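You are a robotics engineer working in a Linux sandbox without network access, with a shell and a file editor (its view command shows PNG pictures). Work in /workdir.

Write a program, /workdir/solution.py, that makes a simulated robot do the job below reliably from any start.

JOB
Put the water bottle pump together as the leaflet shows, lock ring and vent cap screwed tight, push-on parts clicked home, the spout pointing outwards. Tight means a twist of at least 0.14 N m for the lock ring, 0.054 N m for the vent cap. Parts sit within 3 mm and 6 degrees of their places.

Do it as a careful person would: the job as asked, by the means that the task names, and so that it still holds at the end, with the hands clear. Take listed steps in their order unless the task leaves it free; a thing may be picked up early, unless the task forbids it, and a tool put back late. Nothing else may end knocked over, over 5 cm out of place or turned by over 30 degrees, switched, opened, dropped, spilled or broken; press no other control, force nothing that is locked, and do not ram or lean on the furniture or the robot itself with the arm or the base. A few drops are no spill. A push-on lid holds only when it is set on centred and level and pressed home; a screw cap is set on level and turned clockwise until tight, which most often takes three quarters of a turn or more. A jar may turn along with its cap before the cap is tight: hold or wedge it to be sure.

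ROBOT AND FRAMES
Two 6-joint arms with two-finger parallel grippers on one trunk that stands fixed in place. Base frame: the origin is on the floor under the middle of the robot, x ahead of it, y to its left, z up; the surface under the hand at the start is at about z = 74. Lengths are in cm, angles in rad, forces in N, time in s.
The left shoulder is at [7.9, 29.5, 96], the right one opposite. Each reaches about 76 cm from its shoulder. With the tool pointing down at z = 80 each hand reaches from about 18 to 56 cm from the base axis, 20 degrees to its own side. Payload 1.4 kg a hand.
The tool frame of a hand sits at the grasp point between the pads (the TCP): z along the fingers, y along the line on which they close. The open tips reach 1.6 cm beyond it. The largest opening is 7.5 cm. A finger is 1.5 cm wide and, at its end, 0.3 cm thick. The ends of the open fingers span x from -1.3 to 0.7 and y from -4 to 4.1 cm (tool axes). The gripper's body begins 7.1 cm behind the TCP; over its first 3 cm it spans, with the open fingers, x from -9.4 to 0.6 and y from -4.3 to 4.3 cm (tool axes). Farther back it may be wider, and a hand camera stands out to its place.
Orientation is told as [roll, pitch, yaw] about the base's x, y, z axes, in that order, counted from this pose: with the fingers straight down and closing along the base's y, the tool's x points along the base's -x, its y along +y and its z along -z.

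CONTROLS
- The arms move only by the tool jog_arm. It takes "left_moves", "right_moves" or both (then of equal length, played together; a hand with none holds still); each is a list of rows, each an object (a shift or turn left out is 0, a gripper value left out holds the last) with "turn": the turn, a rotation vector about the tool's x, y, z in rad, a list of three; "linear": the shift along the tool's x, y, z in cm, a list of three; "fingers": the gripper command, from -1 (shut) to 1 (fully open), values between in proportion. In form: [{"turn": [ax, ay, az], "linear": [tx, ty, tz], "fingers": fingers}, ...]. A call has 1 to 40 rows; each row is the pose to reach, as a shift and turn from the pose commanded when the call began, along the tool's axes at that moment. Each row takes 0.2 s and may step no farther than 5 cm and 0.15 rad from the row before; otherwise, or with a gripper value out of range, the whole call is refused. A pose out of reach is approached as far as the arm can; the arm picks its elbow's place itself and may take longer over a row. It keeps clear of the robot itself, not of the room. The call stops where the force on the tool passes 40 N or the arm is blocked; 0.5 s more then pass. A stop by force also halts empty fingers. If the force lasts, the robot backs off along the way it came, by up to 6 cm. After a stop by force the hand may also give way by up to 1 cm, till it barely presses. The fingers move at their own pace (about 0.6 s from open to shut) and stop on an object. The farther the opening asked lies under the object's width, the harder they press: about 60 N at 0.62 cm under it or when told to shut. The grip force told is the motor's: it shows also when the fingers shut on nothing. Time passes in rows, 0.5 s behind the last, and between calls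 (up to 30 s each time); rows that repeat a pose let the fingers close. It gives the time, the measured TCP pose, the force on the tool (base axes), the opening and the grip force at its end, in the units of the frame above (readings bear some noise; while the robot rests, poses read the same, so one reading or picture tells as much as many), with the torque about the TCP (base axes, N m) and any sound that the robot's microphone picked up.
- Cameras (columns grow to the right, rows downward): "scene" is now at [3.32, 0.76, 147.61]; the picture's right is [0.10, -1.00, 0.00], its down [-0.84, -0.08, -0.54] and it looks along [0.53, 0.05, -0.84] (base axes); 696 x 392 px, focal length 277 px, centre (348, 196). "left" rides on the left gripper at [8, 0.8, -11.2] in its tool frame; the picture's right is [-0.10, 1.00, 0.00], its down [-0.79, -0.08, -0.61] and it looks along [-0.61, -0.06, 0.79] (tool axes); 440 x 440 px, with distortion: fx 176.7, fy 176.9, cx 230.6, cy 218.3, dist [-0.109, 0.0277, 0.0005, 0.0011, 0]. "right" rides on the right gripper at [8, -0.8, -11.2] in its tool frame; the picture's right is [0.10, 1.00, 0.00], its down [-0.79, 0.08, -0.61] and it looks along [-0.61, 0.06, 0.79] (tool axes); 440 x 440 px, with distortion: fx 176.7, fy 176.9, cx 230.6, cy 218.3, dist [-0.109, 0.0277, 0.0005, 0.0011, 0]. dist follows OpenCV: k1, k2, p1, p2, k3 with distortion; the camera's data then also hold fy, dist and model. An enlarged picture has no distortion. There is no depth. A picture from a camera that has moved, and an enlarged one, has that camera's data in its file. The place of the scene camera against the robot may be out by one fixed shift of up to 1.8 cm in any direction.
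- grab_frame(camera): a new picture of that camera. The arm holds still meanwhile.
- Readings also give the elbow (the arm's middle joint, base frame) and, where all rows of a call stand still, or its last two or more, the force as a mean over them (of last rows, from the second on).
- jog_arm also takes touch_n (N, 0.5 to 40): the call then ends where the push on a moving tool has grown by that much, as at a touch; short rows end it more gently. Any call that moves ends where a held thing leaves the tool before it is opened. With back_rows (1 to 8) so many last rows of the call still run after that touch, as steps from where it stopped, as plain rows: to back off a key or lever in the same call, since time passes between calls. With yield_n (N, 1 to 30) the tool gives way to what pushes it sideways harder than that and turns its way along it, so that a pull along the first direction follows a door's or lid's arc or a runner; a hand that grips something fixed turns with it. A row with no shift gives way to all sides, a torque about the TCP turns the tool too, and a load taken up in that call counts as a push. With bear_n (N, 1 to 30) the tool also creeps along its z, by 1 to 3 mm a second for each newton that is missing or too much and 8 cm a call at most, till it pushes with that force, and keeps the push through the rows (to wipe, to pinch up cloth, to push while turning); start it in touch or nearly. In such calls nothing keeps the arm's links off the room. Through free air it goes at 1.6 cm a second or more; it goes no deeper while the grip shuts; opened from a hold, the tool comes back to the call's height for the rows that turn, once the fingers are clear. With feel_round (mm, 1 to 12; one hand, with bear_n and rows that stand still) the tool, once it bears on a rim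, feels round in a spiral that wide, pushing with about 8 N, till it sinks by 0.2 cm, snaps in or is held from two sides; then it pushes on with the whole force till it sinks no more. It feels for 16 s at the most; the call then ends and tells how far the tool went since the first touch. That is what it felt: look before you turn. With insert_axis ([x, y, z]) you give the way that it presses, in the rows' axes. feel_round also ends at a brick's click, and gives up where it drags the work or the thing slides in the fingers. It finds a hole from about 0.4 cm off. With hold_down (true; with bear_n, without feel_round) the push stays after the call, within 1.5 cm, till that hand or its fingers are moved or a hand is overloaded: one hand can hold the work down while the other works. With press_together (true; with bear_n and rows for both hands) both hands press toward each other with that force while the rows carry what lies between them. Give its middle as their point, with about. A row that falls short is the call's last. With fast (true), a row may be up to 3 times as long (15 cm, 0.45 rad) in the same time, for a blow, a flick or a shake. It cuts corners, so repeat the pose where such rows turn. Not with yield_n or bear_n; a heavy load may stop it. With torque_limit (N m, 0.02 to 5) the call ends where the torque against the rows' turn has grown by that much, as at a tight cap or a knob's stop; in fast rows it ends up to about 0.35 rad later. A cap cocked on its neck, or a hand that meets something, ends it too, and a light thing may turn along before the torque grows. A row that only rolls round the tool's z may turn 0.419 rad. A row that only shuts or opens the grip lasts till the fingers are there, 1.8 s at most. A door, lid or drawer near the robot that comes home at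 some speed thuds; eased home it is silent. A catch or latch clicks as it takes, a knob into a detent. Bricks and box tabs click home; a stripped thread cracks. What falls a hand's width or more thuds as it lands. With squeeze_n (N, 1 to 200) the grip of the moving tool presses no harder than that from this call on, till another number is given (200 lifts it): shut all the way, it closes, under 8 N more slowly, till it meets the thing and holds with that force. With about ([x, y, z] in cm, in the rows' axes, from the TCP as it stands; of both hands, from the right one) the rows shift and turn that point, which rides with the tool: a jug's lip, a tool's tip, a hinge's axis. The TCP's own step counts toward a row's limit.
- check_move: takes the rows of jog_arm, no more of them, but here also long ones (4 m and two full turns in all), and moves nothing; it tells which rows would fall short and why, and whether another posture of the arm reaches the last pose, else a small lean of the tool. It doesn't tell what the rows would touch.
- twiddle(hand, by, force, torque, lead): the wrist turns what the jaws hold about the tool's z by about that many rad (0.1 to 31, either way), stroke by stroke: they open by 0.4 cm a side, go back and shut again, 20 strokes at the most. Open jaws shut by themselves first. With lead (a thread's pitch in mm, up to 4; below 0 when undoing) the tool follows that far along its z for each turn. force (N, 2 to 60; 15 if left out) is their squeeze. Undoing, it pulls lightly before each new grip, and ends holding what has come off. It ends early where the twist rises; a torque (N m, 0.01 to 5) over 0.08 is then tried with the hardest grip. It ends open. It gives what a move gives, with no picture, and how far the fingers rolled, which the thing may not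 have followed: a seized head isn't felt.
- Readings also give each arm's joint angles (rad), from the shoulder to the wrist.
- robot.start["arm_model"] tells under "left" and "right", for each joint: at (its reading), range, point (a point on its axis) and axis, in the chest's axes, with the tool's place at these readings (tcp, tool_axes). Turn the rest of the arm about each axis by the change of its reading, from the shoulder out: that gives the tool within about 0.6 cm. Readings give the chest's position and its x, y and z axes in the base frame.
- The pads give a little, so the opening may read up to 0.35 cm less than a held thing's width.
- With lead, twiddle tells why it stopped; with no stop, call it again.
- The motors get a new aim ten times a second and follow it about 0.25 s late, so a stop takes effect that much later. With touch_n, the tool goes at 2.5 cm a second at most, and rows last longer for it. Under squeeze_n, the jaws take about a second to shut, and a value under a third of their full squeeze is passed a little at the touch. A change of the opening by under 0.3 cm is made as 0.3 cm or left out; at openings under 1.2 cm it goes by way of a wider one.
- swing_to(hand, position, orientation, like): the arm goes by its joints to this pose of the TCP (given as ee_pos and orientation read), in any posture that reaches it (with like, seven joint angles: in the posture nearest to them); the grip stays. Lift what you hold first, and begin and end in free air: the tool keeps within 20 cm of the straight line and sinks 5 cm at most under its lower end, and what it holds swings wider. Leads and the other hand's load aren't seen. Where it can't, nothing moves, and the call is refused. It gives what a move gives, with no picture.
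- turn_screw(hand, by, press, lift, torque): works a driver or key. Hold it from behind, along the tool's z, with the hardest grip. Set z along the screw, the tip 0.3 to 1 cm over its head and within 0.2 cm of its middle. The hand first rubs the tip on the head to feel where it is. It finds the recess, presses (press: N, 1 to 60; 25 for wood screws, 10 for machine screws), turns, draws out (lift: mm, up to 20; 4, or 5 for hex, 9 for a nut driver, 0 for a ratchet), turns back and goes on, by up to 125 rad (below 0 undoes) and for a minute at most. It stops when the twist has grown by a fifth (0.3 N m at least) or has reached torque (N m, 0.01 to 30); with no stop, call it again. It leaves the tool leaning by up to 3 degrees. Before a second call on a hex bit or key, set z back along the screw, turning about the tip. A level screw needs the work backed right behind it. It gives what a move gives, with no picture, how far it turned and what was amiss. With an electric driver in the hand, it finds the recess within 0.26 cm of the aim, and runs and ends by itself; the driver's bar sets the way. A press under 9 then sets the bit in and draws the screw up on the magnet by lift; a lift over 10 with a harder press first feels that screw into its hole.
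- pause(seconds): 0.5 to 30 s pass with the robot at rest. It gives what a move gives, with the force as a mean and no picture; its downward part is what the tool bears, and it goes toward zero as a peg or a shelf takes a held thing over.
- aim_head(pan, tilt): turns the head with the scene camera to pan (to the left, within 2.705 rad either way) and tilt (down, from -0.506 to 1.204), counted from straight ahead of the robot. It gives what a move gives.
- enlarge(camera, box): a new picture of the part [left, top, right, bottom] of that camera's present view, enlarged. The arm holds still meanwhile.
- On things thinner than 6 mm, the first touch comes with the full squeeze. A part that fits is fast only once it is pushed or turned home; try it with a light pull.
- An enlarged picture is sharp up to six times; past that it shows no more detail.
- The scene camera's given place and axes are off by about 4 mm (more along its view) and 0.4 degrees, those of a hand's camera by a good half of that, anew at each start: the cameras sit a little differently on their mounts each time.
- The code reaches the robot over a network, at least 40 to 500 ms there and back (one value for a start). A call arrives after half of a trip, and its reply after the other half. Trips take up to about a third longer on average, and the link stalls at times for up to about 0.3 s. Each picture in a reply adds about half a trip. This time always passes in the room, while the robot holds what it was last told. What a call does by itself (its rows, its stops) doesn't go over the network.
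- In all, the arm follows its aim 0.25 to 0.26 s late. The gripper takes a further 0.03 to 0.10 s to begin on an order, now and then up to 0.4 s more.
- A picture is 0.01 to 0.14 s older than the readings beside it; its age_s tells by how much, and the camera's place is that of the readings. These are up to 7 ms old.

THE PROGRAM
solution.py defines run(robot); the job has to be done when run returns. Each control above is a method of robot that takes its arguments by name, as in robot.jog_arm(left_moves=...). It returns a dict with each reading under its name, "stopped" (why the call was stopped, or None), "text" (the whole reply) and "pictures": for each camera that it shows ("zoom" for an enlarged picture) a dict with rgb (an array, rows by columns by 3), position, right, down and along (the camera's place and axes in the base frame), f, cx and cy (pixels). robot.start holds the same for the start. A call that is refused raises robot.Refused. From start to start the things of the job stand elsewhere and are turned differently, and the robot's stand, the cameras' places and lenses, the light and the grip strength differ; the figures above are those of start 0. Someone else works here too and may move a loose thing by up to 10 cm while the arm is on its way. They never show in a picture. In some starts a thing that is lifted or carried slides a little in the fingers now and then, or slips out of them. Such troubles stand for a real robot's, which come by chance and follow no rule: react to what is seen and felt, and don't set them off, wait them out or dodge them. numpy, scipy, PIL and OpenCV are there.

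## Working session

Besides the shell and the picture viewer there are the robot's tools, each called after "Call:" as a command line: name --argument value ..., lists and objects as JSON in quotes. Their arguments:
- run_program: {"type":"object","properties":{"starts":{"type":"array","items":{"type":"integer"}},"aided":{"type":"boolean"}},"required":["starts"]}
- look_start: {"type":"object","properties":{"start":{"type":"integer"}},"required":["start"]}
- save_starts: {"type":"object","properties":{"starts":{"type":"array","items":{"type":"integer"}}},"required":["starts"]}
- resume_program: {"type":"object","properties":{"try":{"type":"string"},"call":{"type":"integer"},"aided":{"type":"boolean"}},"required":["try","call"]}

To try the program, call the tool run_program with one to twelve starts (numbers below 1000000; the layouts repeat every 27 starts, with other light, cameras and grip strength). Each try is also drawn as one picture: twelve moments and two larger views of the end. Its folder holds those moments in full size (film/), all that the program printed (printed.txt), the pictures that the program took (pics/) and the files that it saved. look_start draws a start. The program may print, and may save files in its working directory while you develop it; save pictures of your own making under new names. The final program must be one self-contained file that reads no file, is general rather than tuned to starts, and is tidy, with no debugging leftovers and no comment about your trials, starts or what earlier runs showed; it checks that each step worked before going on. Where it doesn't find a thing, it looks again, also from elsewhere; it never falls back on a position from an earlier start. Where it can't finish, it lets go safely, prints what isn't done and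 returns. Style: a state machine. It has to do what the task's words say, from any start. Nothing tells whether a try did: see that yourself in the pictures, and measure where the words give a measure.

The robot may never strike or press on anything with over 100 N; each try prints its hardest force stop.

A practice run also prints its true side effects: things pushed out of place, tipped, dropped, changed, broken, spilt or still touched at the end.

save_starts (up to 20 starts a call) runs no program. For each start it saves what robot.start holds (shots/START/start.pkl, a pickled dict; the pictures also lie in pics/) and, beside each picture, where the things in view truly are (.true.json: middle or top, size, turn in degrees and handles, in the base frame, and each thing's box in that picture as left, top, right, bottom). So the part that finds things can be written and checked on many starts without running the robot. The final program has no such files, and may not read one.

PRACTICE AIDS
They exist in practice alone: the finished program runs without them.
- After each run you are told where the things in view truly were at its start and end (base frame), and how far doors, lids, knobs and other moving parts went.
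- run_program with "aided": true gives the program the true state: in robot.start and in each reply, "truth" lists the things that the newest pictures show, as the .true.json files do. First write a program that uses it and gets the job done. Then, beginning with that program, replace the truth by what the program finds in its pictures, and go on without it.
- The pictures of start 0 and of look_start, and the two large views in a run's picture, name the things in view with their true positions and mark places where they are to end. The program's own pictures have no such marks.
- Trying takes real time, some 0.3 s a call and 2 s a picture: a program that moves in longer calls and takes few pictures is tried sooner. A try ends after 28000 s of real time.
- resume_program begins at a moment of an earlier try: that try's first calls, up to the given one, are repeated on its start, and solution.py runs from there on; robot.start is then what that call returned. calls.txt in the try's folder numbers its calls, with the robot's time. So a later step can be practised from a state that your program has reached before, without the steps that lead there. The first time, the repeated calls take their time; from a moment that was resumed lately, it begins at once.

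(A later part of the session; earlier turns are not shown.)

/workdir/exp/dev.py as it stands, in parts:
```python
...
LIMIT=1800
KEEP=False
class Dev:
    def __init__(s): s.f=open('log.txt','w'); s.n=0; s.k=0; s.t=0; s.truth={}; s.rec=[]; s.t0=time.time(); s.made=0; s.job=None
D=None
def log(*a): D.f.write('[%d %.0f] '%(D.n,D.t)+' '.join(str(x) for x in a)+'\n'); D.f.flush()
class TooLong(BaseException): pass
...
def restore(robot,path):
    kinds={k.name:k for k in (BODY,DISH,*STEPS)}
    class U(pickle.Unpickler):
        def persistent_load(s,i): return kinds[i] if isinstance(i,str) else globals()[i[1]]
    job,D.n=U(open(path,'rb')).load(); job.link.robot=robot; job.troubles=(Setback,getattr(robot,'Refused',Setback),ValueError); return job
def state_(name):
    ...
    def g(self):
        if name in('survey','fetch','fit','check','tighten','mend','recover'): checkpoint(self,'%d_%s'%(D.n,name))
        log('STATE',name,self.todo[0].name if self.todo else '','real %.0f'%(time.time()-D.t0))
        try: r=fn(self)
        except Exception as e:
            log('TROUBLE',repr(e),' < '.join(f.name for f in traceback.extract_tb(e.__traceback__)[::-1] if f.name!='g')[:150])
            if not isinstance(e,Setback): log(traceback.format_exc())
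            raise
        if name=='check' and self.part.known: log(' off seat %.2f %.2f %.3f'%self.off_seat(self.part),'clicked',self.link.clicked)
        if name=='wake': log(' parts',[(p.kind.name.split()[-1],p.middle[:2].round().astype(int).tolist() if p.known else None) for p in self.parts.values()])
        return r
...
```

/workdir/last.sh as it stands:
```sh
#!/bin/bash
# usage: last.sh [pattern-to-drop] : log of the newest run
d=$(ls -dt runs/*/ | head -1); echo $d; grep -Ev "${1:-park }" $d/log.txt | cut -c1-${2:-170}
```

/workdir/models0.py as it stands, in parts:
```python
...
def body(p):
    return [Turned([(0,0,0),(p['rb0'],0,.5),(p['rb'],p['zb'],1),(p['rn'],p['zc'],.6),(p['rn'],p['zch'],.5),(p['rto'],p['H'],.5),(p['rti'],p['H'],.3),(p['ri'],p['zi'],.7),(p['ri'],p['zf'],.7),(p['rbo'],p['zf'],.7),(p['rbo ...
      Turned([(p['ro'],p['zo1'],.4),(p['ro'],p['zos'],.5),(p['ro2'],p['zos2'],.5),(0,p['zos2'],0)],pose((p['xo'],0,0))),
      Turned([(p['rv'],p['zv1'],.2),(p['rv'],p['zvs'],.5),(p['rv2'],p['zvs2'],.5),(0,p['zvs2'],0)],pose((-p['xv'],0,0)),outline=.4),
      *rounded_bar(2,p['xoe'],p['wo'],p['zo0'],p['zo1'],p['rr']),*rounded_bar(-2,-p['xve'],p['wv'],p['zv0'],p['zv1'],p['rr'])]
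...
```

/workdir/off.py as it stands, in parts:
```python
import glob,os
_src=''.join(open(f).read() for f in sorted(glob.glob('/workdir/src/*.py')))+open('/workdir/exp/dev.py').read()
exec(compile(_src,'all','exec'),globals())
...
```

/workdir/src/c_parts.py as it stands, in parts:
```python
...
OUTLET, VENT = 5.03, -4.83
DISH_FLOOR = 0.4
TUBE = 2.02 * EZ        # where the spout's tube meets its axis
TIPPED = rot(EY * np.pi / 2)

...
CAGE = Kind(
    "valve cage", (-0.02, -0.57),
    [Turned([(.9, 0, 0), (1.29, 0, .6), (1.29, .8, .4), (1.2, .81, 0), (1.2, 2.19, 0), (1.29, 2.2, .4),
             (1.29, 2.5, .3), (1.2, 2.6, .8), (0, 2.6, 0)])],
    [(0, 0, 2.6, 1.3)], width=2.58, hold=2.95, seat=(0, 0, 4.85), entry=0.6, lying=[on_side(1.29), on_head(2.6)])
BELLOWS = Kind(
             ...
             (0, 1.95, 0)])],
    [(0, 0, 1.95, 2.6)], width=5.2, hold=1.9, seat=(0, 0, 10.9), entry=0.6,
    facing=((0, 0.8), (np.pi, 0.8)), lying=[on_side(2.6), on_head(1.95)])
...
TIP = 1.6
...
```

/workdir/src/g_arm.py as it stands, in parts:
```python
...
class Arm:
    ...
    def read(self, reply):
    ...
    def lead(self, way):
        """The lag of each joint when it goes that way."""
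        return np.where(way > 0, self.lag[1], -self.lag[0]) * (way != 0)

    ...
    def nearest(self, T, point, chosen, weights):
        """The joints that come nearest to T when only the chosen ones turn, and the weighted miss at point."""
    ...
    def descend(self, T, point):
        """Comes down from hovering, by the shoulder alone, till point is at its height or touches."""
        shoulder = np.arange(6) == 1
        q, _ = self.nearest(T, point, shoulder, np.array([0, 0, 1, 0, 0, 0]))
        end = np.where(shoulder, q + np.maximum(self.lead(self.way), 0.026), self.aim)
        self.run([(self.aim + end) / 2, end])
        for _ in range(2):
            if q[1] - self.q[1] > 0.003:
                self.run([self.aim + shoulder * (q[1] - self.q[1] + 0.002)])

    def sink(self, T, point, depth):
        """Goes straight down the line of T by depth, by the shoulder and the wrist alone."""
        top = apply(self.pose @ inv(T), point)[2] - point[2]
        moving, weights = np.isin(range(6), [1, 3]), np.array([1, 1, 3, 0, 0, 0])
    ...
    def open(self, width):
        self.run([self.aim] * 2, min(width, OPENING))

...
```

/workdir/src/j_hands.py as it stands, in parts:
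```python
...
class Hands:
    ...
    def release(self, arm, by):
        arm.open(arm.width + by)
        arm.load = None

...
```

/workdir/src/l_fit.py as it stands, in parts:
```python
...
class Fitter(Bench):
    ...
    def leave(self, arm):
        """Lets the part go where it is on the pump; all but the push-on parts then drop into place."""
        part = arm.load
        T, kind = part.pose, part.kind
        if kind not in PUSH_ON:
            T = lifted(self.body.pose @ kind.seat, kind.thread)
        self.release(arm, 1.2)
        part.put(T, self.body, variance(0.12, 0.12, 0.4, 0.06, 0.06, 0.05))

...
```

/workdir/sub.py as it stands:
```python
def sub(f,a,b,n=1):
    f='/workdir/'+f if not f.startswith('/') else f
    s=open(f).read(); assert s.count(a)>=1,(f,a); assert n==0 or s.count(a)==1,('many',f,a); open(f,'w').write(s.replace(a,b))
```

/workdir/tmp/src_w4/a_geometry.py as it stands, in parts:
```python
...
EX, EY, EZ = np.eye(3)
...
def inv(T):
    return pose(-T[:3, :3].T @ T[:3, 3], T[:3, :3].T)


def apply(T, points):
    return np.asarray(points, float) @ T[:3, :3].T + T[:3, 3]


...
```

Call:
run_program --starts '[1]'

```text
start 1: the program ran to its end; ended at 1426 s after 1249 calls; force stops 0; side effects: pump body is still touched; picture: runs/031_start1/film.png
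truly, at the start (base frame, cm): pump body middle [45.3, -16.1, 76.9], turned 131.0 degrees; seal ring middle [64.8, 40.1, 74.4], turned 133.0 degrees; valve ball middle [43.4, 19.9, 75.2], turned -92.0 degrees; bellows middle [41.9, 27.5, 77.6], turned -28.0 degrees; valve cage middle [36.7, 13.2, 75.3], turned -28.0 degrees; lock ring middle [60.0, 15.1, 74.9], turned 115.0 degrees; vent cap middle [57.4, -8.0, 74.8], turned 135.0 degrees; riser pipe middle [40.8, -4.0, 74.8], turned -178.0 degrees; spout middle [44.9, 7.3, 74.8], turned -85.0 degrees; press top middle [51.9, 3.5, 75.0], turned 115.0 degrees; new lamp disc middle [42.0, -45.0, 74.9], turned -90.0 degrees; small dish middle [43.4, 19.9, 74.5], turned -92.0 degrees; frosted lens middle [52.0, -42.0, 74.8], turned -90.0 degrees
truly, at the end (base frame, cm): pump body middle [30.8, -39.0, 99.4], turned 90.0 degrees; seal ring middle [30.8, -39.3, 100.9], turned 73.0 degrees; valve ball middle [31.0, -39.3, 102.3], turned 155.0 degrees; bellows middle [41.9, 27.5, 77.6], turned -28.0 degrees; valve cage middle [31.0, -39.4, 102.6], turned -2.0 degrees; lock ring middle [60.0, 15.1, 74.9], turned 115.0 degrees; vent cap middle [57.4, -8.0, 74.8], turned 135.0 degrees; riser pipe middle [40.8, -4.0, 74.8], turned -178.0 degrees; spout middle [44.9, 7.3, 74.8], turned -85.0 degrees; press top middle [51.9, 3.5, 75.0], turned 115.0 degrees; new lamp disc middle [42.0, -45.0, 74.9], turned -90.0 degrees; frosted lens middle [52.0, -42.0, 74.8], turned -90.0 degrees; small dish middle [43.4, 19.9, 74.5], turned -92.0 degrees; spot lamp base middle [49.0, -60.0, 76.9], turned -90.0 degrees; reflector middle [60.0, -48.0, 75.2], turned -90.0 degrees; burnt lamp disc middle [38.0, -70.0, 74.9], turned -90.0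 degrees
survey: the pump body is nowhere to be seen
survey: the pump body is nowhere to be seen
survey: the pump body is nowhere to be seen
survey: the pump body is nowhere to be seen
survey: the pump body is nowhere to be seen
survey: the pump body is nowhere to be seen
survey: the pump body is nowhere to be seen
survey: the pump body is nowhere to be seen
survey: the pump body is nowhere to be seen
survey: the pump body is nowhere to be seen
survey: the pump body is nowhere to be seen
survey: the pump body is nowhere to be seen
survey: the pump body is nowhere to be seen
survey: the pump body is nowhere to be seen
survey: the pump body is nowhere to be seen
survey: the pump body is nowhere to be seen
survey: the pump body is nowhere to be seen
survey: the pump body is nowhere to be seen
fetch: the pump body is not where it was
fetch: the pump body is not where it was
fetch: the pump body is not where it was
Not done: bellows, lock ring, vent cap, riser pipe, spout, press top
```

```bash
cd /workdir && ./last.sh 'park |  fit#' | head -230
```

```text
runs/031_start1/
[2 1] STATE wake seal ring real 1
[6 5]  search seal ring   -> True
[7 5]  search dish    -> True
[8 5]  search valve cage     -> True
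[9 5]  search lock ring   -> True
[10 5]  search vent cap   -> True
[11 5]  search press top   -> True
[12 5]  search spout   -> True
[12 5]  search bellows   -> True
[13 5]  search pump body   -> True
[14 5]  search riser pipe   -> True
[17 13]  calibrate_lens left -> True
[26 28]  calibrate left -> True
[30 35]  calibrate_lens right -> True
[41 54]  calibrate right -> True
[41 54]  parts [('ring', [65, 40]), ('dish', [44, 20]), ('ball', [44, 20]), ('cage', [37, 13]), ('ring', [60, 15]), ('cap', [58, -8]), ('top', [52, 3]), ('spout', [45, 7]
[41 54] STATE survey seal ring real 27
[49 58] STATE fetch seal ring real 32
[49 58]  station seal ring -> right
[49 58]  move seal ring 
[49 58]  take seal ring left 0.60
[54 70]   hover l 2 calls; miss [ 0.    0.01 -0.  ] [-0.3 -0.2 -0. ] up 26 lag [  5  26 -10  -8  13  12]
[55 70]   hover l 0 calls; miss [-0.05  0.08  0.01] [-0.2 -0.4  0.5] up 28 lag [  5  26 -10  -8  13  12]
[56 72]   descend [ 0.07 -0.13  0.03  0.21  0.24 -0.55] F [ -8.  -0.   3.  -4.   8. -12.]
[58 76]  put_down left 
[62 85]   hover l 1 calls; miss [ 0.02  0.01 -0.  ] [-0.1  0.4 -0.1] up 37 lag [  4  20 -21  -8  12 -10]
[63 86]   descend [-0.01 -0.1   0.11 -0.03 -0.6  -0.18] F [-5.  6.  6. -5. 15. -4.]
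[65 89] STATE survey seal ring real 48
[73 93] STATE fetch seal ring real 52
[73 93]  station seal ring -> right
[73 93]  take seal ring right 0.00
[78 106]   hover r 2 calls; miss [-0.03 -0.03  0.02] [ 0.4 -0.   0.2] up 27 lag [  4  22 -12  -3  15   9]
[86 122]   hover r 7 calls; miss [ 0.15 -0.14 -0.01] [ 0.6 -0.2 -0. ] up 27 lag [ 1 20 -7 -6 14  8]
[87 123]   descend [-0.19  0.11 -0.14 -0.6   0.16  0.08] F [-6. -6.  4. 12.  4.  3.]
[89 127] STATE fit seal ring real 63
[90 130]  land right 
[96 140]   hover r 3 calls; miss [ 0.02 -0.04 -0.  ] [-0.1  0.4 -0.2] up 30 lag [ 4 23  2 -6 10  9]
[104 151]   hover r 4 calls; miss [ 0.03  0.02 -0.02] [ 0.3 -0.6  0.2] up 30 lag [ 5 21  1 -7  9  6]
[107 154]   hover r 1 calls; miss [ 0.   -0.07  0.01] [-0.4  0.3 -0.3] up 27 lag [ 5 28 -5  1 13 11]
[109 154]   hover r 0 calls; miss [ 0.05 -0.07 -0.01] [-0.3  0.1 -0.4] up 26 lag [ 5 28 -5  1 13 11]
[110 156]   descend [-0.09  0.07 -0.01  0.4  -0.08  0.36] F [-5. -2.  1.  7.  5.  2.]
[110 156]  leave right
[111 157] STATE check seal ring real 85
[116 159]  inspect right seal ring -> True
[116 159]  off seat 0.07 -0.06 0.014 clicked False
[116 159] STATE advance seal ring real 88
[118 163]  let_go
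[118 163] STATE survey valve ball real 89
[124 163] STATE fetch valve ball real 91
[124 163]  station valve ball -> right
[124 163]  take valve ball left 0.60
[129 175]   hover l 2 calls; miss [-0.09  0.23  0.09] [0.2 0.  0.3] up 26 lag [  3  18 -13 -10 -11  -9]
[131 178]   hover l 1 calls; miss [-0.07  0.01  0.04] [ 0.1 -0.1 -0.1] up 24 lag [  4  18 -13  -5 -13  -9]
[132 179]   descend [ 0.06  0.03 -0.06 -0.09  0.12  0.08] F [-3.  2.  4.  8.  3. 11.]
[134 183] STATE fit valve ball real 98
[135 186]  land left 
[145 204]   hover l 7 calls; miss [ 0.17  0.04 -0.02] [-0.6 -0.6  0.3] up 30 lag [  2  24  -3 -12 -12  -6]
[151 211]   hover l 2 calls; miss [-0.02 -0.01  0.  ] [ 0.1  0.2 -0.1] up 32 lag [  6  24  -4 -10   8   6]
[153 211]   hover l 0 calls; miss [ 0.01 -0.03 -0.01] [ 0.1 -0.3 -0.2] up 32 lag [  6  24  -4 -10   8   6]
[154 213]   descend [-0.01 -0.06  0.23 -0.19  0.24  0.16] F [-5.  6.  2.  5.  3. -2.]
[154 213]  leave left
[155 214] STATE check valve ball real 118
[160 216]   NOT TINTED
[160 216]  inspect left valve ball -> True
[160 216]  off seat 0.05 -0.05 0.000 clicked False
[160 216] STATE advance valve ball real 121
[162 223]  let_go
[162 223] STATE survey valve cage real 122
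[168 223] STATE fetch valve cage real 125
[168 223]  station valve cage -> right
[168 223]  take valve cage right 0.00
[173 236]   hover r 2 calls; miss [ 0.05 -0.06  0.01] [0.1 0.2 0.4] up 26 lag [  3  43 -35  23  15   8]
[177 244]   hover r 3 calls; miss [ 0.13 -0.08 -0.01] [ 0.6 -0.   0.7] up 26 lag [  2  29 -11   3  14   8]
[179 246]   descend [-0.34 -0.21 -0.57 -1.27  0.54 -0.71] F [-5. -7.  2. 12.  6. -2.]
[181 250] STATE fit valve cage real 134
[182 254]  land right 
[190 268]   hover r 5 calls; miss [ 0.02  0.01 -0.01] [0.2 0.1 0.2] up 25 lag [ 3 22 -1 -5  7  5]
[200 283]   hover r 6 calls; miss [-0.03 -0.09  0.02] [0.5 0.2 0.2] up 23 lag [ 3 19 -1 -4  9  6]
[205 291]   hover r 3 calls; miss [ 0.03 -0.04 -0.01] [ 0.6 -0.   0.4] up 22 lag [ 3 17  2 -8  7  5]
[207 291]   hover r 0 calls; miss [ 0.03 -0.02 -0.01] [ 0.6 -0.   0.4] up 22 lag [ 3 17  2 -8  7  5]
[208 293]   descend [-0.03 -0.    0.04 -0.44 -0.   -0.51] F [-2. -2.  2. -1.  9. -1.]
[210 295]  push right 
[213 301]    REPLY jog_arm None heard: snap
[214 302]  leave right
[215 304] STATE check valve cage real 175
[220 306]  inspect right valve cage -> True
[220 306]  off seat 0.04 0.03 0.006 clicked True
[220 306] STATE advance valve cage real 180
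[222 310]  let_go
[222 310] STATE survey bellows real 183
[233 310]  search pump body   -> False
[233 310]  seek pump body
[240 320]  search pump body   -> False
[243 327]  search pump body   -> False
[245 330]  search pump body   -> False
[252 332]  search pump body   -> False
[259 342]  search pump body   -> False
[263 348]  search pump body    -> False
[270 353]  search pump body   -> False
[275 360]  search pump body     -> False
[276 366] TROUBLE Setback('the pump body is nowhere to be seen') survey
[276 366] STATE recover bellows real 270
[276 366]  let_go
[276 366] STATE survey bellows real 270
[285 366]  search pump body   -> False
[285 366]  seek pump body
[291 374]  search pump body   -> False
[297 380]  search pump body   -> False
[299 386]  search pump body   -> False
[306 388]  search pump body   -> False
[314 398]  search pump body   -> False
[318 404]  search pump body    -> False
[324 408]  search pump body   -> False
[329 414]  search pump body     -> False
[330 420] TROUBLE Setback('the pump body is nowhere to be seen') survey
[330 420] STATE recover bellows real 356
[330 420]  let_go
[330 420] STATE survey bellows real 356
[340 420]  search pump body   -> False
[340 420]  seek pump body
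[346 429]  search pump body   -> False
[349 436]  search pump body   -> False
[351 439]  search pump body   -> False
[357 441]  search pump body   -> False
[361 451]  search pump body   -> False
[368 454]  search pump body   -> False
[375 461]  search pump body   -> False
[382 468]  search pump body   -> False
[383 475] TROUBLE Setback('the pump body is nowhere to be seen') survey
[383 475] STATE recover bellows real 437
[383 475]  let_go
[383 475] STATE survey bellows real 437
[392 475]  search pump body   -> False
[392 475]  seek pump body
[397 484]  search pump body     -> False
[401 489]  search pump body    -> False
[403 493]  search pump body   -> False
[409 496]  search pump body   -> False
[413 506]  search pump body   -> False
[420 509]  search pump body   -> False
[427 516]  search pump body   -> False
[433 522]  search pump body   -> False
[434 529] TROUBLE Setback('the pump body is nowhere to be seen') survey
[434 529] STATE recover bellows real 514
[434 529]  let_go
[434 529] STATE survey bellows real 514
[443 529]  search pump body   -> False
[443 529]  seek pump body
[449 538]  search pump body   -> False
[454 544]  search pump body     -> False
[458 549]  search pump body    -> False
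[462 554]  search pump body    -> False
[466 562]  search pump body   -> False
[473 566]  search pump body   -> False
[480 572]  search pump body   -> False
[485 578]  search pump body     -> False
[486 584] TROUBLE Setback('the pump body is nowhere to be seen') survey
[486 584] STATE recover bellows real 589
[486 584]  let_go
[486 584] STATE survey bellows real 589
[496 584]  search pump body   -> False
[496 584]  seek pump body
[501 594]  search pump body     -> False
[505 599]  search pump body    -> False
[508 604]  search pump body   -> False
[512 608]  search pump body    -> False
[517 617]  search pump body    -> False
[522 623]  search pump body     -> False
[529 628]  search pump body   -> False
[536 634]  search pump body   -> False
[537 642] TROUBLE Setback('the pump body is nowhere to be seen') survey
[537 642] STATE recover bellows real 669
[537 642]  let_go
[537 642] STATE survey bellows real 669
[546 642]  search pump body   -> False
[546 642]  seek pump body
[552 650]  search pump body   -> False
[557 656]  search pump body     -> False
[563 662]  search pump body   -> False
[568 668]  search pump body     -> False
[576 677]  search pump body   -> False
[583 684]  search pump body   -> False
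[590 690]  search pump body   -> False
[597 696]  search pump body   -> False
[598 704] TROUBLE Setback('the pump body is nowhere to be seen') survey
[598 704] STATE recover bellows real 755
[598 704]  let_go
[598 704] STATE survey bellows real 755
[607 704]  search pump body   -> False
[607 704]  seek pump body
[610 712]  search pump body   -> False
[615 716]  search pump body     -> False
[618 721]  search pump body   -> False
[623 724]  search pump body     -> False
[630 732]  search pump body   -> False
[637 738]  search pump body   -> False
[643 745]  search pump body   -> False
[650 751]  search pump body   -> False
[651 758] TROUBLE Setback('the pump body is nowhere to be seen') survey
[651 758] STATE recover bellows real 828
[651 758]  let_go
[651 758] STATE survey bellows real 828
[660 758]  search pump body   -> False
[660 758]  seek pump body
[667 766]  search pump body   -> False
[672 773]  search pump body     -> False
[676 778]  search pump body    -> False
[681 782]  search pump body     -> False
[689 791]  search pump body   -> False
[696 799]  search pump body   -> False
[703 806]  search pump body   -> False
[710 812]  search pump body   -> False
[711 819] TROUBLE Setback('the pump body is nowhere to be seen') survey
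[711 819] STATE recover bellows real 912
[711 819]  let_go
[711 819] STATE survey bellows real 912
[721 819]  search pump body   -> False
[721 819]  seek pump body
[727 828]  search pump body   -> False
[732 834]  search pump body     -> False
[735 840]  search pump body   -> False
[741 844]  search pump body   -> False
[745 855]  search pump body   -> False
[751 861]  search pump body   -> False
[757 867]  search pump body   -> False
[763 874]  search pump body   -> False
[764 880] TROUBLE Setback('the pump body is nowhere to be seen') survey
[764 880] STATE recover bellows real 994
[764 880]  let_go
```

View /workdir/runs/031_start1/film.png

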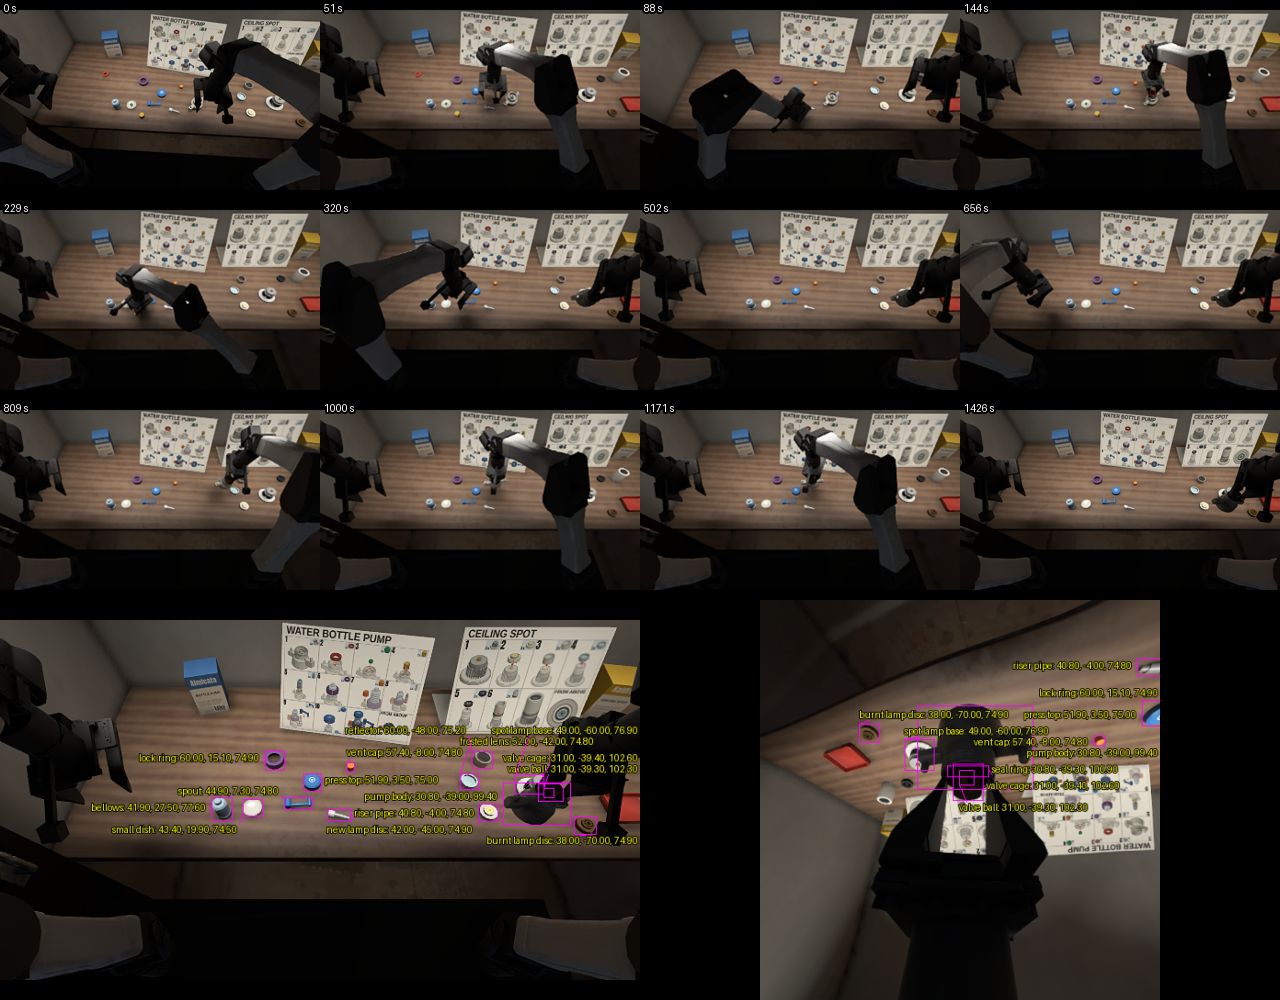

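```bash
cd /workdir && tail -3 runs/031_start1/log.txt | cut -c1-200; cat rec.py; python rec.py 031_start1 174 181 right | cut -c1-220; python rec.py 031_start1 207 223 right | cut -c1-220; grep -E '^\[(17[0-9]|18[0-9]|2[01][0-9]|22[0-3]) ' runs/031_start1/log.txt | grep fit# | cut -c1-150
```

```text
[1249 1426] STATE recover bellows real 1783
[1249 1426]  let_go
[1249 1426] real 1783 s
from lib import *
np.set_printoptions(precision=1,suppress=True,linewidth=200)
rec=pickle.load(open('runs/%s/rec.pkl'%sys.argv[1],'rb')); a,b=int(sys.argv[2]),int(sys.argv[3]); side=sys.argv[4] if len(sys.argv)>4 else 'left'
for n,name,k,r,arms in rec:
    if a<=n<=b:
        aim,q,T=arms[side=='right']
        ex=[l for l in r['text'].split('\n') if not l.startswith(('time_s','left_','right_','chest','head','left joints','right joints'))]
        print(n,name[:5],'q',q.round(3).tolist(),'lag',((aim-q)*1000).round().astype(int),'p',np.array(r[side+'_ee_pos']).round(2).tolist(),'F',np.array(r[side+'_ft_force']),'Tz',r[side+'_ft_torque'][2],'w',r[side+'_width'],r[side+'_grip_force'],*ex)
175 jog_a q [0.886, 1.278, 0.596, 1.264, 1.605, 1.75] lag [  3  28 -17  10  14   7] p [36.81, 13.65, 77.85] F [3.3 3.  1.4] Tz 0.09 w 4.25 0.1
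176 jog_a q [0.885, 1.265, 0.594, 1.274, 1.604, 1.749] lag [  3  36 -15  13  16   8] p [36.84, 13.69, 78.54] F [ 0.7 -0.3  1.8] Tz 0.03 w 4.25 0.0
177 jog_a q [0.886, 1.272, 0.59, 1.287, 1.605, 1.749] lag [  2  29 -11   3  14   8] p [36.6, 13.43, 78.27] F [-0.3 -1.5  1.5] Tz 0.04 w 4.25 0.0
178 jog_a q [0.886, 1.293, 0.603, 1.283, 1.605, 1.749] lag [  3  41 -24   7  15   8] p [36.24, 12.94, 76.88] F [ -8.6 -11.6   2. ] Tz 0.01 w 4.25 0.1
179 jog_a q [0.886, 1.305, 0.6, 1.286, 1.605, 1.749] lag [  3  36 -21   4  15   8] p [36.09, 12.79, 76.4] F [-5.2 -7.   1.5] Tz -0.02 w 4.25 0.0
180 jog_a q [0.886, 1.304, 0.601, 1.285, 1.605, 1.749] lag [  2  37 -22   5  15   8] p [36.08, 12.79, 76.39] F [-7.2 -9.4  2.3] Tz 0.02 w 2.45 26.3
181 jog_a q [0.887, 1.321, 0.461, 1.428, 1.605, 1.749] lag [ 7  7 -3 22 14  9] p [35.89, 12.61, 79.1] F [ 0.2 -0.2  0.9] Tz 0.01 w 2.45 25.9
208 jog_a q [0.367, 0.861, 1.247, 1.04, 1.618, -0.005] lag [ 4 28  1 -8  9  5] p [45.1, -15.83, 81.81] F [-2.  -1.6  1.7] Tz -0.01 w 2.45 25.6
209 jog_a q [0.368, 0.874, 1.247, 1.032, 1.62, -0.006] lag [  3  21   1 -26   7   5] p [45.1, -15.83, 81.29] F [-7.1 -2.9  1.4] Tz -0.02 w 2.45 26.4
210 jog_a q [0.369, 0.874, 1.247, 1.032, 1.62, -0.006] lag [  3  21   1 -26   7   6] p [45.1, -15.82, 81.29] F [-3.1 -1.7  3.9] Tz 0.03 w 2.42 53.1
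211 jog_a q [0.367, 0.882, 1.241, 1.038, 1.616, -0.006] lag [  1  95  46 -85  -5   1] p [45.05, -15.83, 81.12] F [-7.3 -2.7 17.7] Tz -0.02 w 2.42 53.2
212 jog_a q [0.368, 0.879, 1.238, 1.041, 1.619, -0.006] lag [-1  3  3 -3 -3  0] p [45.12, -15.83, 81.31] F [2.3 1.6 3.5] Tz 0.0 w 2.42 52.7
213 jog_a q [0.368, 0.887, 1.239, 1.036, 1.616, -0.006] lag [  -1  135   58 -112  -10    2] p [45.04, -15.78, 80.94] F [-1.3 -1.6 25.7] Tz -0.03 w 2.42 52.8 heard: snap
214 jog_a q [0.367, 0.882, 1.237, 1.04, 1.618, -0.006] lag [ 1  5  2 -4 -2 -1] p [45.11, -15.84, 81.2] F [-1.6 -0.1  2.1] Tz 0.01 w 2.42 52.8
215 jog_a q [0.368, 0.879, 1.24, 1.038, 1.622, -0.006] lag [ 1  8  0 -2 -6  0] p [45.13, -15.88, 81.25] F [5.4 1.2 2.4] Tz -0.02 w 3.4 0.1
218 jog_a q [0.37, 0.839, 1.2, 1.13, 1.627, -0.002] lag [  7 -31 -34  36  18  16] p [44.7, -16.0, 84.03] F [-0.1 -1.2 -4.5] Tz 0.05 w 3.4 0.0
221 jog_a q [0.373, 0.84, 1.198, 1.144, 1.629, 0.004] lag [  5 -34 -23  27  17  10] p [44.4, -15.99, 84.15] F [ 3.3 -0.4 -4.4] Tz 0.08 w 3.4 0.0
222 jog_a q [-0.34, -0.161, 1.739, 1.218, 1.582, 0.007] lag [-17 -18  21   7 -31 -22] p [30.75, -38.93, 103.8] F [ 3.4 -0.7  3.3] Tz -0.11 w 3.4 0.0
[170 229]   fit#103 r valve cage 0.68 322 [-0.23 -0.13  0.07] [0.4 0.5 0.3]
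[174 236]   fit#104 r valve cage 0.68 383 [-0.18  0.06  0.19] [0.6 0.1 1.5]
[183 254]   fit#105 r pump body 0.71 770 [ 0.03 -0.   -0.05] [-0.1  0.  -0. ]
[184 254]   fit#106 r valve cage 0.71 335 [-0.02 -0.21  0.02] [-0.5  0.3  0. ]
[201 283]   fit#111 r pump body 0.71 679 [0.06 0.01 0.02] [-0.1 -0.1  0.1]
[202 283]   fit#112 r valve cage 0.76 303 [0.01 0.03 0.05] [ 0.2  0.  -0. ]
[206 291]   fit#113 r pump body 0.71 674 [0.   0.02 0.03] [-0.1  0.   0.1]
[207 291]   fit#114 r valve cage 0.73 317 [ 0.   -0.01  0.01] [ 0.2  0.  -0. ]
[216 304]   fit#115 r pump body 0.76 506 [ 0.03 -0.07  0.  ] [-0.5 -0.2 -0.2]
[217 304]   fit#116 r valve cage 0.66 423 [-0.02 -0.01  0.02] [ 0.6 -0.7  0. ]
[219 306]   fit#117 r pump body 0.27 651 [0.02 0.01 0.06] [0.  0.  1.2]
[220 306]   fit#118 r valve cage 0.31 361 [-0.09 -0.18  0.17] [ 0.5 -1.6  0. ]
```

```bash
cd /workdir && cat > tmp/hov.py <<'EOF'
import pickle,re,sys,numpy as np
np.set_printoptions(precision=2,suppress=True,linewidth=200)
run=sys.argv[1]; hi=int(sys.argv[2])
rec=pickle.load(open('runs/%s/rec.pkl'%run,'rb')); by={r[0]:i for i,r in enumerate(rec)}
for l in open('runs/%s/log.txt'%run):
    m=re.match(r'\[(\d+) \d+\]   hover (\w) (\d+) calls',l)
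    if m and int(m[1])<hi and int(m[3])>0:
        n,k=int(m[1]),int(m[3]); s=m[2]=='r'
        print(l.strip()[:70], rec[by[n]][4][s][1])
        for c in range(n-k+1,n+1):
            a0,q0,_=rec[by[c]-1][4][s]; a,q,_=rec[by[c]][4][s]
            print('    daim',((a-a0)*1000).round().astype(int),'dq',((q-q0)*1000).round().astype(int),'lag',((a-q)*1000).round().astype(int))
EOF
python tmp/hov.py 031_start1 230
```

```text
[54 70]   hover l 2 calls; miss [ 0.    0.01 -0.  ] [-0.3 -0.2 -0. ] u [-0.18  1.08  1.09  0.32  1.55  0.01]
    daim [  0   0   0 -21   0   0] dq [ -1   3  -8 -39  -2   0] lag [  6  28 -13  -1  15  12]
    daim [ 0  0  0 12  0  0] dq [ 1  2 -3 19  2  1] lag [  5  26 -10  -8  13  12]
[62 85]   hover l 1 calls; miss [ 0.02  0.01 -0.  ] [-0.1  0.4 -0.1] u [ 0.76  0.49  2.24 -0.25  1.55  0.  ]
    daim [  0   0   0 -47   0   0] dq [  1   1  -2 -64   3  -4] lag [  4  20 -21  -8  12 -10]
[78 106]   hover r 2 calls; miss [-0.03 -0.03  0.02] [ 0.4 -0.   0.2]  [0.74 0.94 1.31 0.9  1.6  1.11]
    daim [ 12   0   0 -10   0   0] dq [  3   6  -6 -21   1   1] lag [  2  22 -10  -1  16   9]
    daim [-1  0  0  9  0  0] dq [-3 -1  2 11  1 -1] lag [  4  22 -12  -3  15   9]
[86 122]   hover r 7 calls; miss [ 0.15 -0.14 -0.01] [ 0.6 -0.2 -0. ]  [0.75 0.94 1.3  0.9  1.6  1.11]
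    daim [ 5  0  0 -2  0  0] dq [ 6  1 -2 -4  0  0] lag [  3  22 -11  -1  16  10]
    daim [-1  0  0  3  0  0] dq [ 1 -1  2  5  0 -1] lag [  1  23 -12  -3  15  10]
    daim [-1  0  0 -2  0  0] dq [-1  2 -3 -2  3  1] lag [ 1 21 -9 -2 13  9]
    daim [0 0 0 3 0 0] dq [-1  1 -1 -2 -1 -1] lag [ 1 20 -8  3 13 10]
    daim [0 0 0 4 0 0] dq [ 0 -1  2 10 -1  0] lag [  1  21 -10  -3  15  10]
    daim [ 0  0  0 -4  0  0] dq [ 0  1 -3 -1  0  1] lag [ 1 20 -7 -6 14  9]
    daim [0 0 0 1 0 0] dq [0 0 1 1 0 0] lag [ 1 20 -7 -6 14  8]
[96 140]   hover r 3 calls; miss [ 0.02 -0.04 -0.  ] [-0.1  0.4 -0.2]  [0.34 0.87 1.2  1.09 1.61 0.12]
    daim [  8 -12  57 -29  31  22] dq [  2  -7  46 -43   3  -3] lag [ 2 19  1 -3 10  8]
    daim [  1 -14   0 -12   0   0] dq [  1 -20   1 -14   1  -1] lag [ 3 25  0 -1 10  9]
    daim [1 0 0 0 0 0] dq [ 0  2 -2  5 -1  0] lag [ 4 23  2 -6 10  9]
[104 151]   hover r 4 calls; miss [ 0.03  0.02 -0.02] [ 0.3 -0.6  0.2] [0.35 0.87 1.2  1.08 1.63 0.13]
    daim [ 9  0  0 -7 25  8] dq [ 11   0   1 -14  28  14] lag [ 1 22  1  1  8  4]
    daim [0 0 0 3 0 0] dq [-2  1 -1  2  0 -1] lag [ 3 22  2  2  8  5]
    daim [1 0 0 2 0 0] dq [ 0 -1  2  8 -1  1] lag [ 4 22 -1 -4  9  4]
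    daim [ 0  0  0 -5  0  0] dq [ 0  1 -2 -2  0 -1] lag [ 5 21  1 -7  9  6]
[107 154]   hover r 1 calls; miss [ 0.   -0.07  0.01] [-0.4  0.3 -0.3] [0.34 0.88 1.18 1.11 1.6  0.11]
    daim [ -8  19 -28  38 -24 -16] dq [ -9  13 -22  30 -28 -21] lag [ 5 28 -5  1 13 11]
[129 175]   hover l 2 calls; miss [-0.09  0.23  0.09] [0.2 0.  0.3] up [ 0.37  0.48  2.23 -0.1   1.91  0.62]
    daim [ 15  14   0 -50   0   0] dq [  0  20  -4 -81  -7  -4] lag [  2  22 -22  -6 -15 -12]
    daim [-5  0  0  7  0  0] dq [-6  4 -9 12 -4 -2] lag [  3  18 -13 -10 -11  -9]
[131 178]   hover l 1 calls; miss [-0.07  0.01  0.04] [ 0.1 -0.1 -0.1] [ 0.36  0.48  2.23 -0.09  1.91  0.62]
    daim [-3  0  0 13  0  0] dq [-4  0  0  9  2  0] lag [  4  18 -13  -5 -13  -9]
[145 204]   hover l 7 calls; miss [ 0.17  0.04 -0.02] [-0.6 -0.6  0.3] [0.86 1.07 0.86 0.58 1.52 0.01]
    daim [11  0  0  1  0  0] dq [ -1   5  -3 -12   1   1] lag [  2  26  -3 -14 -15  -8]
    daim [-1  0  0 -2  0  0] dq [ -2  -1   3 -11  -3  -1] lag [  3  27  -6  -4 -13  -7]
    daim [0 0 0 1 0 0] dq [ 0  3 -5 13  0  0] lag [  3  24  -1 -16 -13  -7]
    daim [ 0  0  0 -1  0  0] dq [  0  -2   4 -11   1   1] lag [  2  26  -5  -5 -14  -8]
    daim [0 0 0 0 0 0] dq [ 0 -2  4 -6 -1 -1] lag [  2  28  -9   1 -13  -6]
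    daim [-1  0  0  2  0  0] dq [-1  3 -5 14 -1 -1] lag [  2  25  -4 -11 -11  -5]
    daim [0 0 0 0 0 0] dq [-1  1 -1  2  1  1] lag [  2  24  -3 -12 -12  -6]
[151 211]   hover l 2 calls; miss [-0.02 -0.01  0.  ] [ 0.1  0.2 -0.1] [ 0.87  1.07  0.86  0.59  1.55 -0.  ]
    daim [13  0  0 13 56  0] dq [  8   0   0  13  36 -13] lag [  7  24  -3 -11   8   6]
    daim [ 4  0  0 -1  0  0] dq [ 4  0  1 -2  0  0] lag [  6  24  -4 -10   8   6]
[173 236]   hover r 2 calls; miss [ 0.05 -0.06  0.01] [0.1 0.2 0.4] up [0.88 1.26 0.61 1.27 1.6  1.75]
    daim [13 78  0 28  0  0] dq [ -1  16  51 -14   2  13] lag [ 1 25  9 -1 14  8]
    daim [ -2 -27   0 -31   0   0] dq [ -5 -45  43 -55  -1   0] lag [  3  43 -35  23  15   8]
[177 244]   hover r 3 calls; miss [ 0.13 -0.08 -0.01] [ 0.6 -0.   0.7] [0.89 1.27 0.59 1.29 1.6  1.75]
    daim [  2   0   0 -16   0   0] dq [  3  15 -18  -3   1   1] lag [  3  28 -17  10  14   7]
    daim [ 0 -5  0 12  0  0] dq [  0 -13  -2   9  -1   0] lag [  3  36 -15  13  16   8]
    daim [0 0 0 3 0 0] dq [ 1  7 -4 13  1 -1] lag [  2  29 -11   3  14   8]
[190 268]   hover r 5 calls; miss [ 0.02  0.01 -0.01] [0.2 0.1 0.2] up [ 0.37  0.84  1.25  1.04  1.62 -0.01]
    daim [ -3 -11  20 -29  31  24] dq [  2  -3  31 -49   3   4] lag [ 1 18  2 -1  9  7]
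    daim [  0 -10   0  -3   0   0] dq [  0 -14   2  -4   0   0] lag [ 1 22  0  0  9  6]
    daim [-1  0  0 -3  0  0] dq [-2  0  1  1  0  0] lag [ 1 22  0 -4  9  6]
    daim [ 0  0  0 -4  0  0] dq [ 0  2 -2 -1  0  0] lag [ 2 20  1 -7  9  6]
    daim [ 0  0  0 -1  0  0] dq [-1 -1  2 -3  2  1] lag [ 3 22 -1 -5  7  5]
[200 283]   hover r 6 calls; miss [-0.03 -0.09  0.02] [0.5 0.2 0.2] up [ 0.37  0.84  1.25  1.04  1.62 -0.01]
    daim [ 0  0  0 -5  0  0] dq [ 0  0  1 -3 -2  0] lag [ 3 21 -1 -7  9  6]
    daim [ 0  0  0 -2  0  0] dq [0 0 0 0 0 0] lag [ 3 21 -1 -9  9  5]
    daim [ 0  0  0 -1  0  0] dq [ 0  1  0 -4  0  0] lag [ 3 20  0 -6  9  5]
    daim [0 0 0 1 0 0] dq [ 0  2 -2  3  0  0] lag [ 3 18  2 -8  9  5]
    daim [0 0 0 2 0 0] dq [ 0  0  1 -1  0  0] lag [ 3 18  1 -5  9  5]
    daim [0 0 0 0 0 0] dq [ 0  0  1 -1  0  0] lag [ 3 19 -1 -4  9  6]
[205 291]   hover r 3 calls; miss [ 0.03 -0.04 -0.01] [ 0.6 -0.   0.4] [ 0.37  0.84  1.25  1.04  1.62 -0.01]
    daim [ 0  0  0 -2  0  0] dq [ 1  1 -2  1  0 -1] lag [ 2 18  1 -7  9  7]
    daim [-1  0  0  0  0  0] dq [ 0  1 -2  3  0  0] lag [  2  17   3 -10   9   7]
    daim [-1  0  0  0  0  0] dq [-1  0  1 -1  2  2] lag [ 3 17  2 -8  7  5]
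```

```bash
cd /workdir && cat sub.py && cat > tmp/p1.py <<'EOF'
from sub import sub
sub('src/g_arm.py','''        shoulder = np.arange(6) == 1
        q, _ = self.nearest(T, point, shoulder, np.array([0, 0, 1, 0, 0, 0]))
        end = np.where(shoulder, q + np.maximum(self.lead(self.way), 0.026), self.aim)
        self.run([(self.aim + end) / 2, end])
        for _ in range(2):
            if q[1] - self.q[1] > 0.003:
                self.run([self.aim + shoulder * (q[1] - self.q[1] + 0.002)])
''','''        shoulder = np.arange(6) == 1

        def missing():
            return self.nearest(T, point, shoulder, np.array([0, 0, 1, 0, 0, 0]))[0][1] - self.q[1]

        end = np.where(shoulder, self.q + missing() + max(self.lag[1, 1], 0.024), self.aim)
        self.run([(self.aim + end) / 2, end])
        for _ in range(2):
            if missing() > 0.003:
                self.run([self.aim + shoulder * (missing() + 0.002)])
''')
sub('src/c_parts.py','width=2.58, hold=2.95,','width=2.58, hold=3.1,')
sub('src/c_parts.py','seat=(0, 0, 10.9), entry=0.6','seat=(0, 0, 11.0), entry=0.5')
sub('src/c_parts.py','DISH_FLOOR = 0.4\n','DISH_FLOOR = 0.4\nNECK = 5.79             # the height of the body\'s rim\n')
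sub('src/l_fit.py','''        self.release(arm, 1.2)
''','''        in_neck = kind is CAGE and apply(inv(self.body.pose) @ arm.pose, TIP * EZ)[2] < NECK + 0.25
        self.release(arm, 0.6 if in_neck else 1.2)      # fingers that open in the neck would jam there
''')
sub('exp/dev.py','''            if not isinstance(e,Setback): log(traceback.format_exc())
''','''            if not isinstance(e,Setback): log(traceback.format_exc())
            D.troubles=getattr(D,'troubles',[])+[self.todo[0].name if self.todo else '']
            if D.troubles.count(D.troubles[-1])>TROUBLES: raise TooLong()
''')
sub('exp/dev.py','KEEP=False','KEEP=False\nTROUBLES=4')
EOF
PYTHONPATH=. python tmp/p1.py && cat > tmp/q.py <<'EOF'
exec(open('/workdir/off.py').read())
H=restore(None,'/workdir/runs/031_start1/cp/168_fetch.pkl')
c=H.arms[1].chain
print(-np.angle(c.links[1]/c.links[0]),abs(c.links),c.low,c.high)
EOF
python tmp/q.py; cat lib.py; ls shots/0 shots/0/pics
```

```text
def sub(f,a,b,n=1):
    f='/workdir/'+f if not f.startswith('/') else f
    s=open(f).read(); assert s.count(a)>=1,(f,a); assert n==0 or s.count(a)==1,('many',f,a); open(f,'w').write(s.replace(a,b))
0.24048174906201494 [26.4  25.22  7.4 ] [-2.58 -1.54  0.03 -1.54  0.03 -2.06] [3.02 2.06 3.05 1.54 3.11 2.06]
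import glob,pickle,sys,os,json
for _f in sorted(glob.glob('/workdir/src/*.py')):
    exec(compile(open(_f).read(),_f,'exec'))
np.set_printoptions(precision=3,suppress=True,linewidth=200)
def draw(view,things,screens=(),sc=2,flip=True,crop=False,gain=1.0,col=(0,255,0),base=None):
    im=cv2.resize(view.rgb[:,:,::-1],None,fx=sc,fy=sc,interpolation=cv2.INTER_CUBIC)
    if gain!=1: im=(255*(im/255.)**(1/gain)).astype(np.uint8)
    groups=things if things and isinstance(things[0],list) else [things]
    pts=[]
    for g,c in zip(groups,[col,(255,255,0),(0,0,255),(255,0,255)]):
        if not g: continue
        L=Outline(view,g,screens)
        for u in L.pixels:
            cv2.circle(im,tuple(((u+.5)*sc*16-8).round().astype(int).tolist()),14,c,-1,cv2.LINE_AA,4); pts.append((u+.5)*sc)
    if crop and pts:
        pts=np.array(pts); c=(pts.min(0)+pts.max(0))/2; w=(pts.max(0)-pts.min(0)).max()/2+15
        M=np.array([[1,0,w-c[0]],[0,1,w-c[1]]])*crop/(2*w); im=cv2.warpAffine(im,M,(crop,crop),flags=cv2.INTER_AREA)
    return np.ascontiguousarray(im[::-1,::-1] if flip else im)
def sheet(ims,cols,fn,labels=None):
    h=max(i.shape[0] for i in ims); w=max(i.shape[1] for i in ims)
    M=np.zeros((h*((len(ims)+cols-1)//cols),w*cols,3),np.uint8)
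    for k,i in enumerate(ims):
        i=i.copy()
        if labels: cv2.putText(i,str(labels[k]),(4,16),0,.55,(0,255,255),1,cv2.LINE_AA)
        M[k//cols*h:k//cols*h+i.shape[0],k%cols*w:k%cols*w+i.shape[1]]=i
    cv2.imwrite(fn,M)
def load_view(path):
    v,side,name,T0,T,members,arms=pickle.load(open(path,'rb'))
    view=View.__new__(View); view.__dict__.update(v)
    r,g,b=cv2.split(cv2.GaussianBlur(view.rgb.astype(np.float32),(0,0),0.8)); view.planes=cv2.merge([(r+g+b)/3,1.2*(r-g),1.2*(b-g)])
    screens=[]
    for A,w in arms: screens+=[(FINGER_HULLS[s],A@pose(s*w/2*EY)) for s in (-1,1)]
    view.side,view.name,view.T0,view.T,view.members,view.arms,view.screens=side,name,T0,T,members,arms,screens
    return view
KINDS={k.name:k for k in (BODY,DISH,*STEPS)}
shots/0:
pics
start.pkl

shots/0/pics:
000_left.json
000_left.png
000_left.true.json
000_right.json
000_right.png
000_right.true.json
000_scene.json
000_scene.png
000_scene.true.json
```

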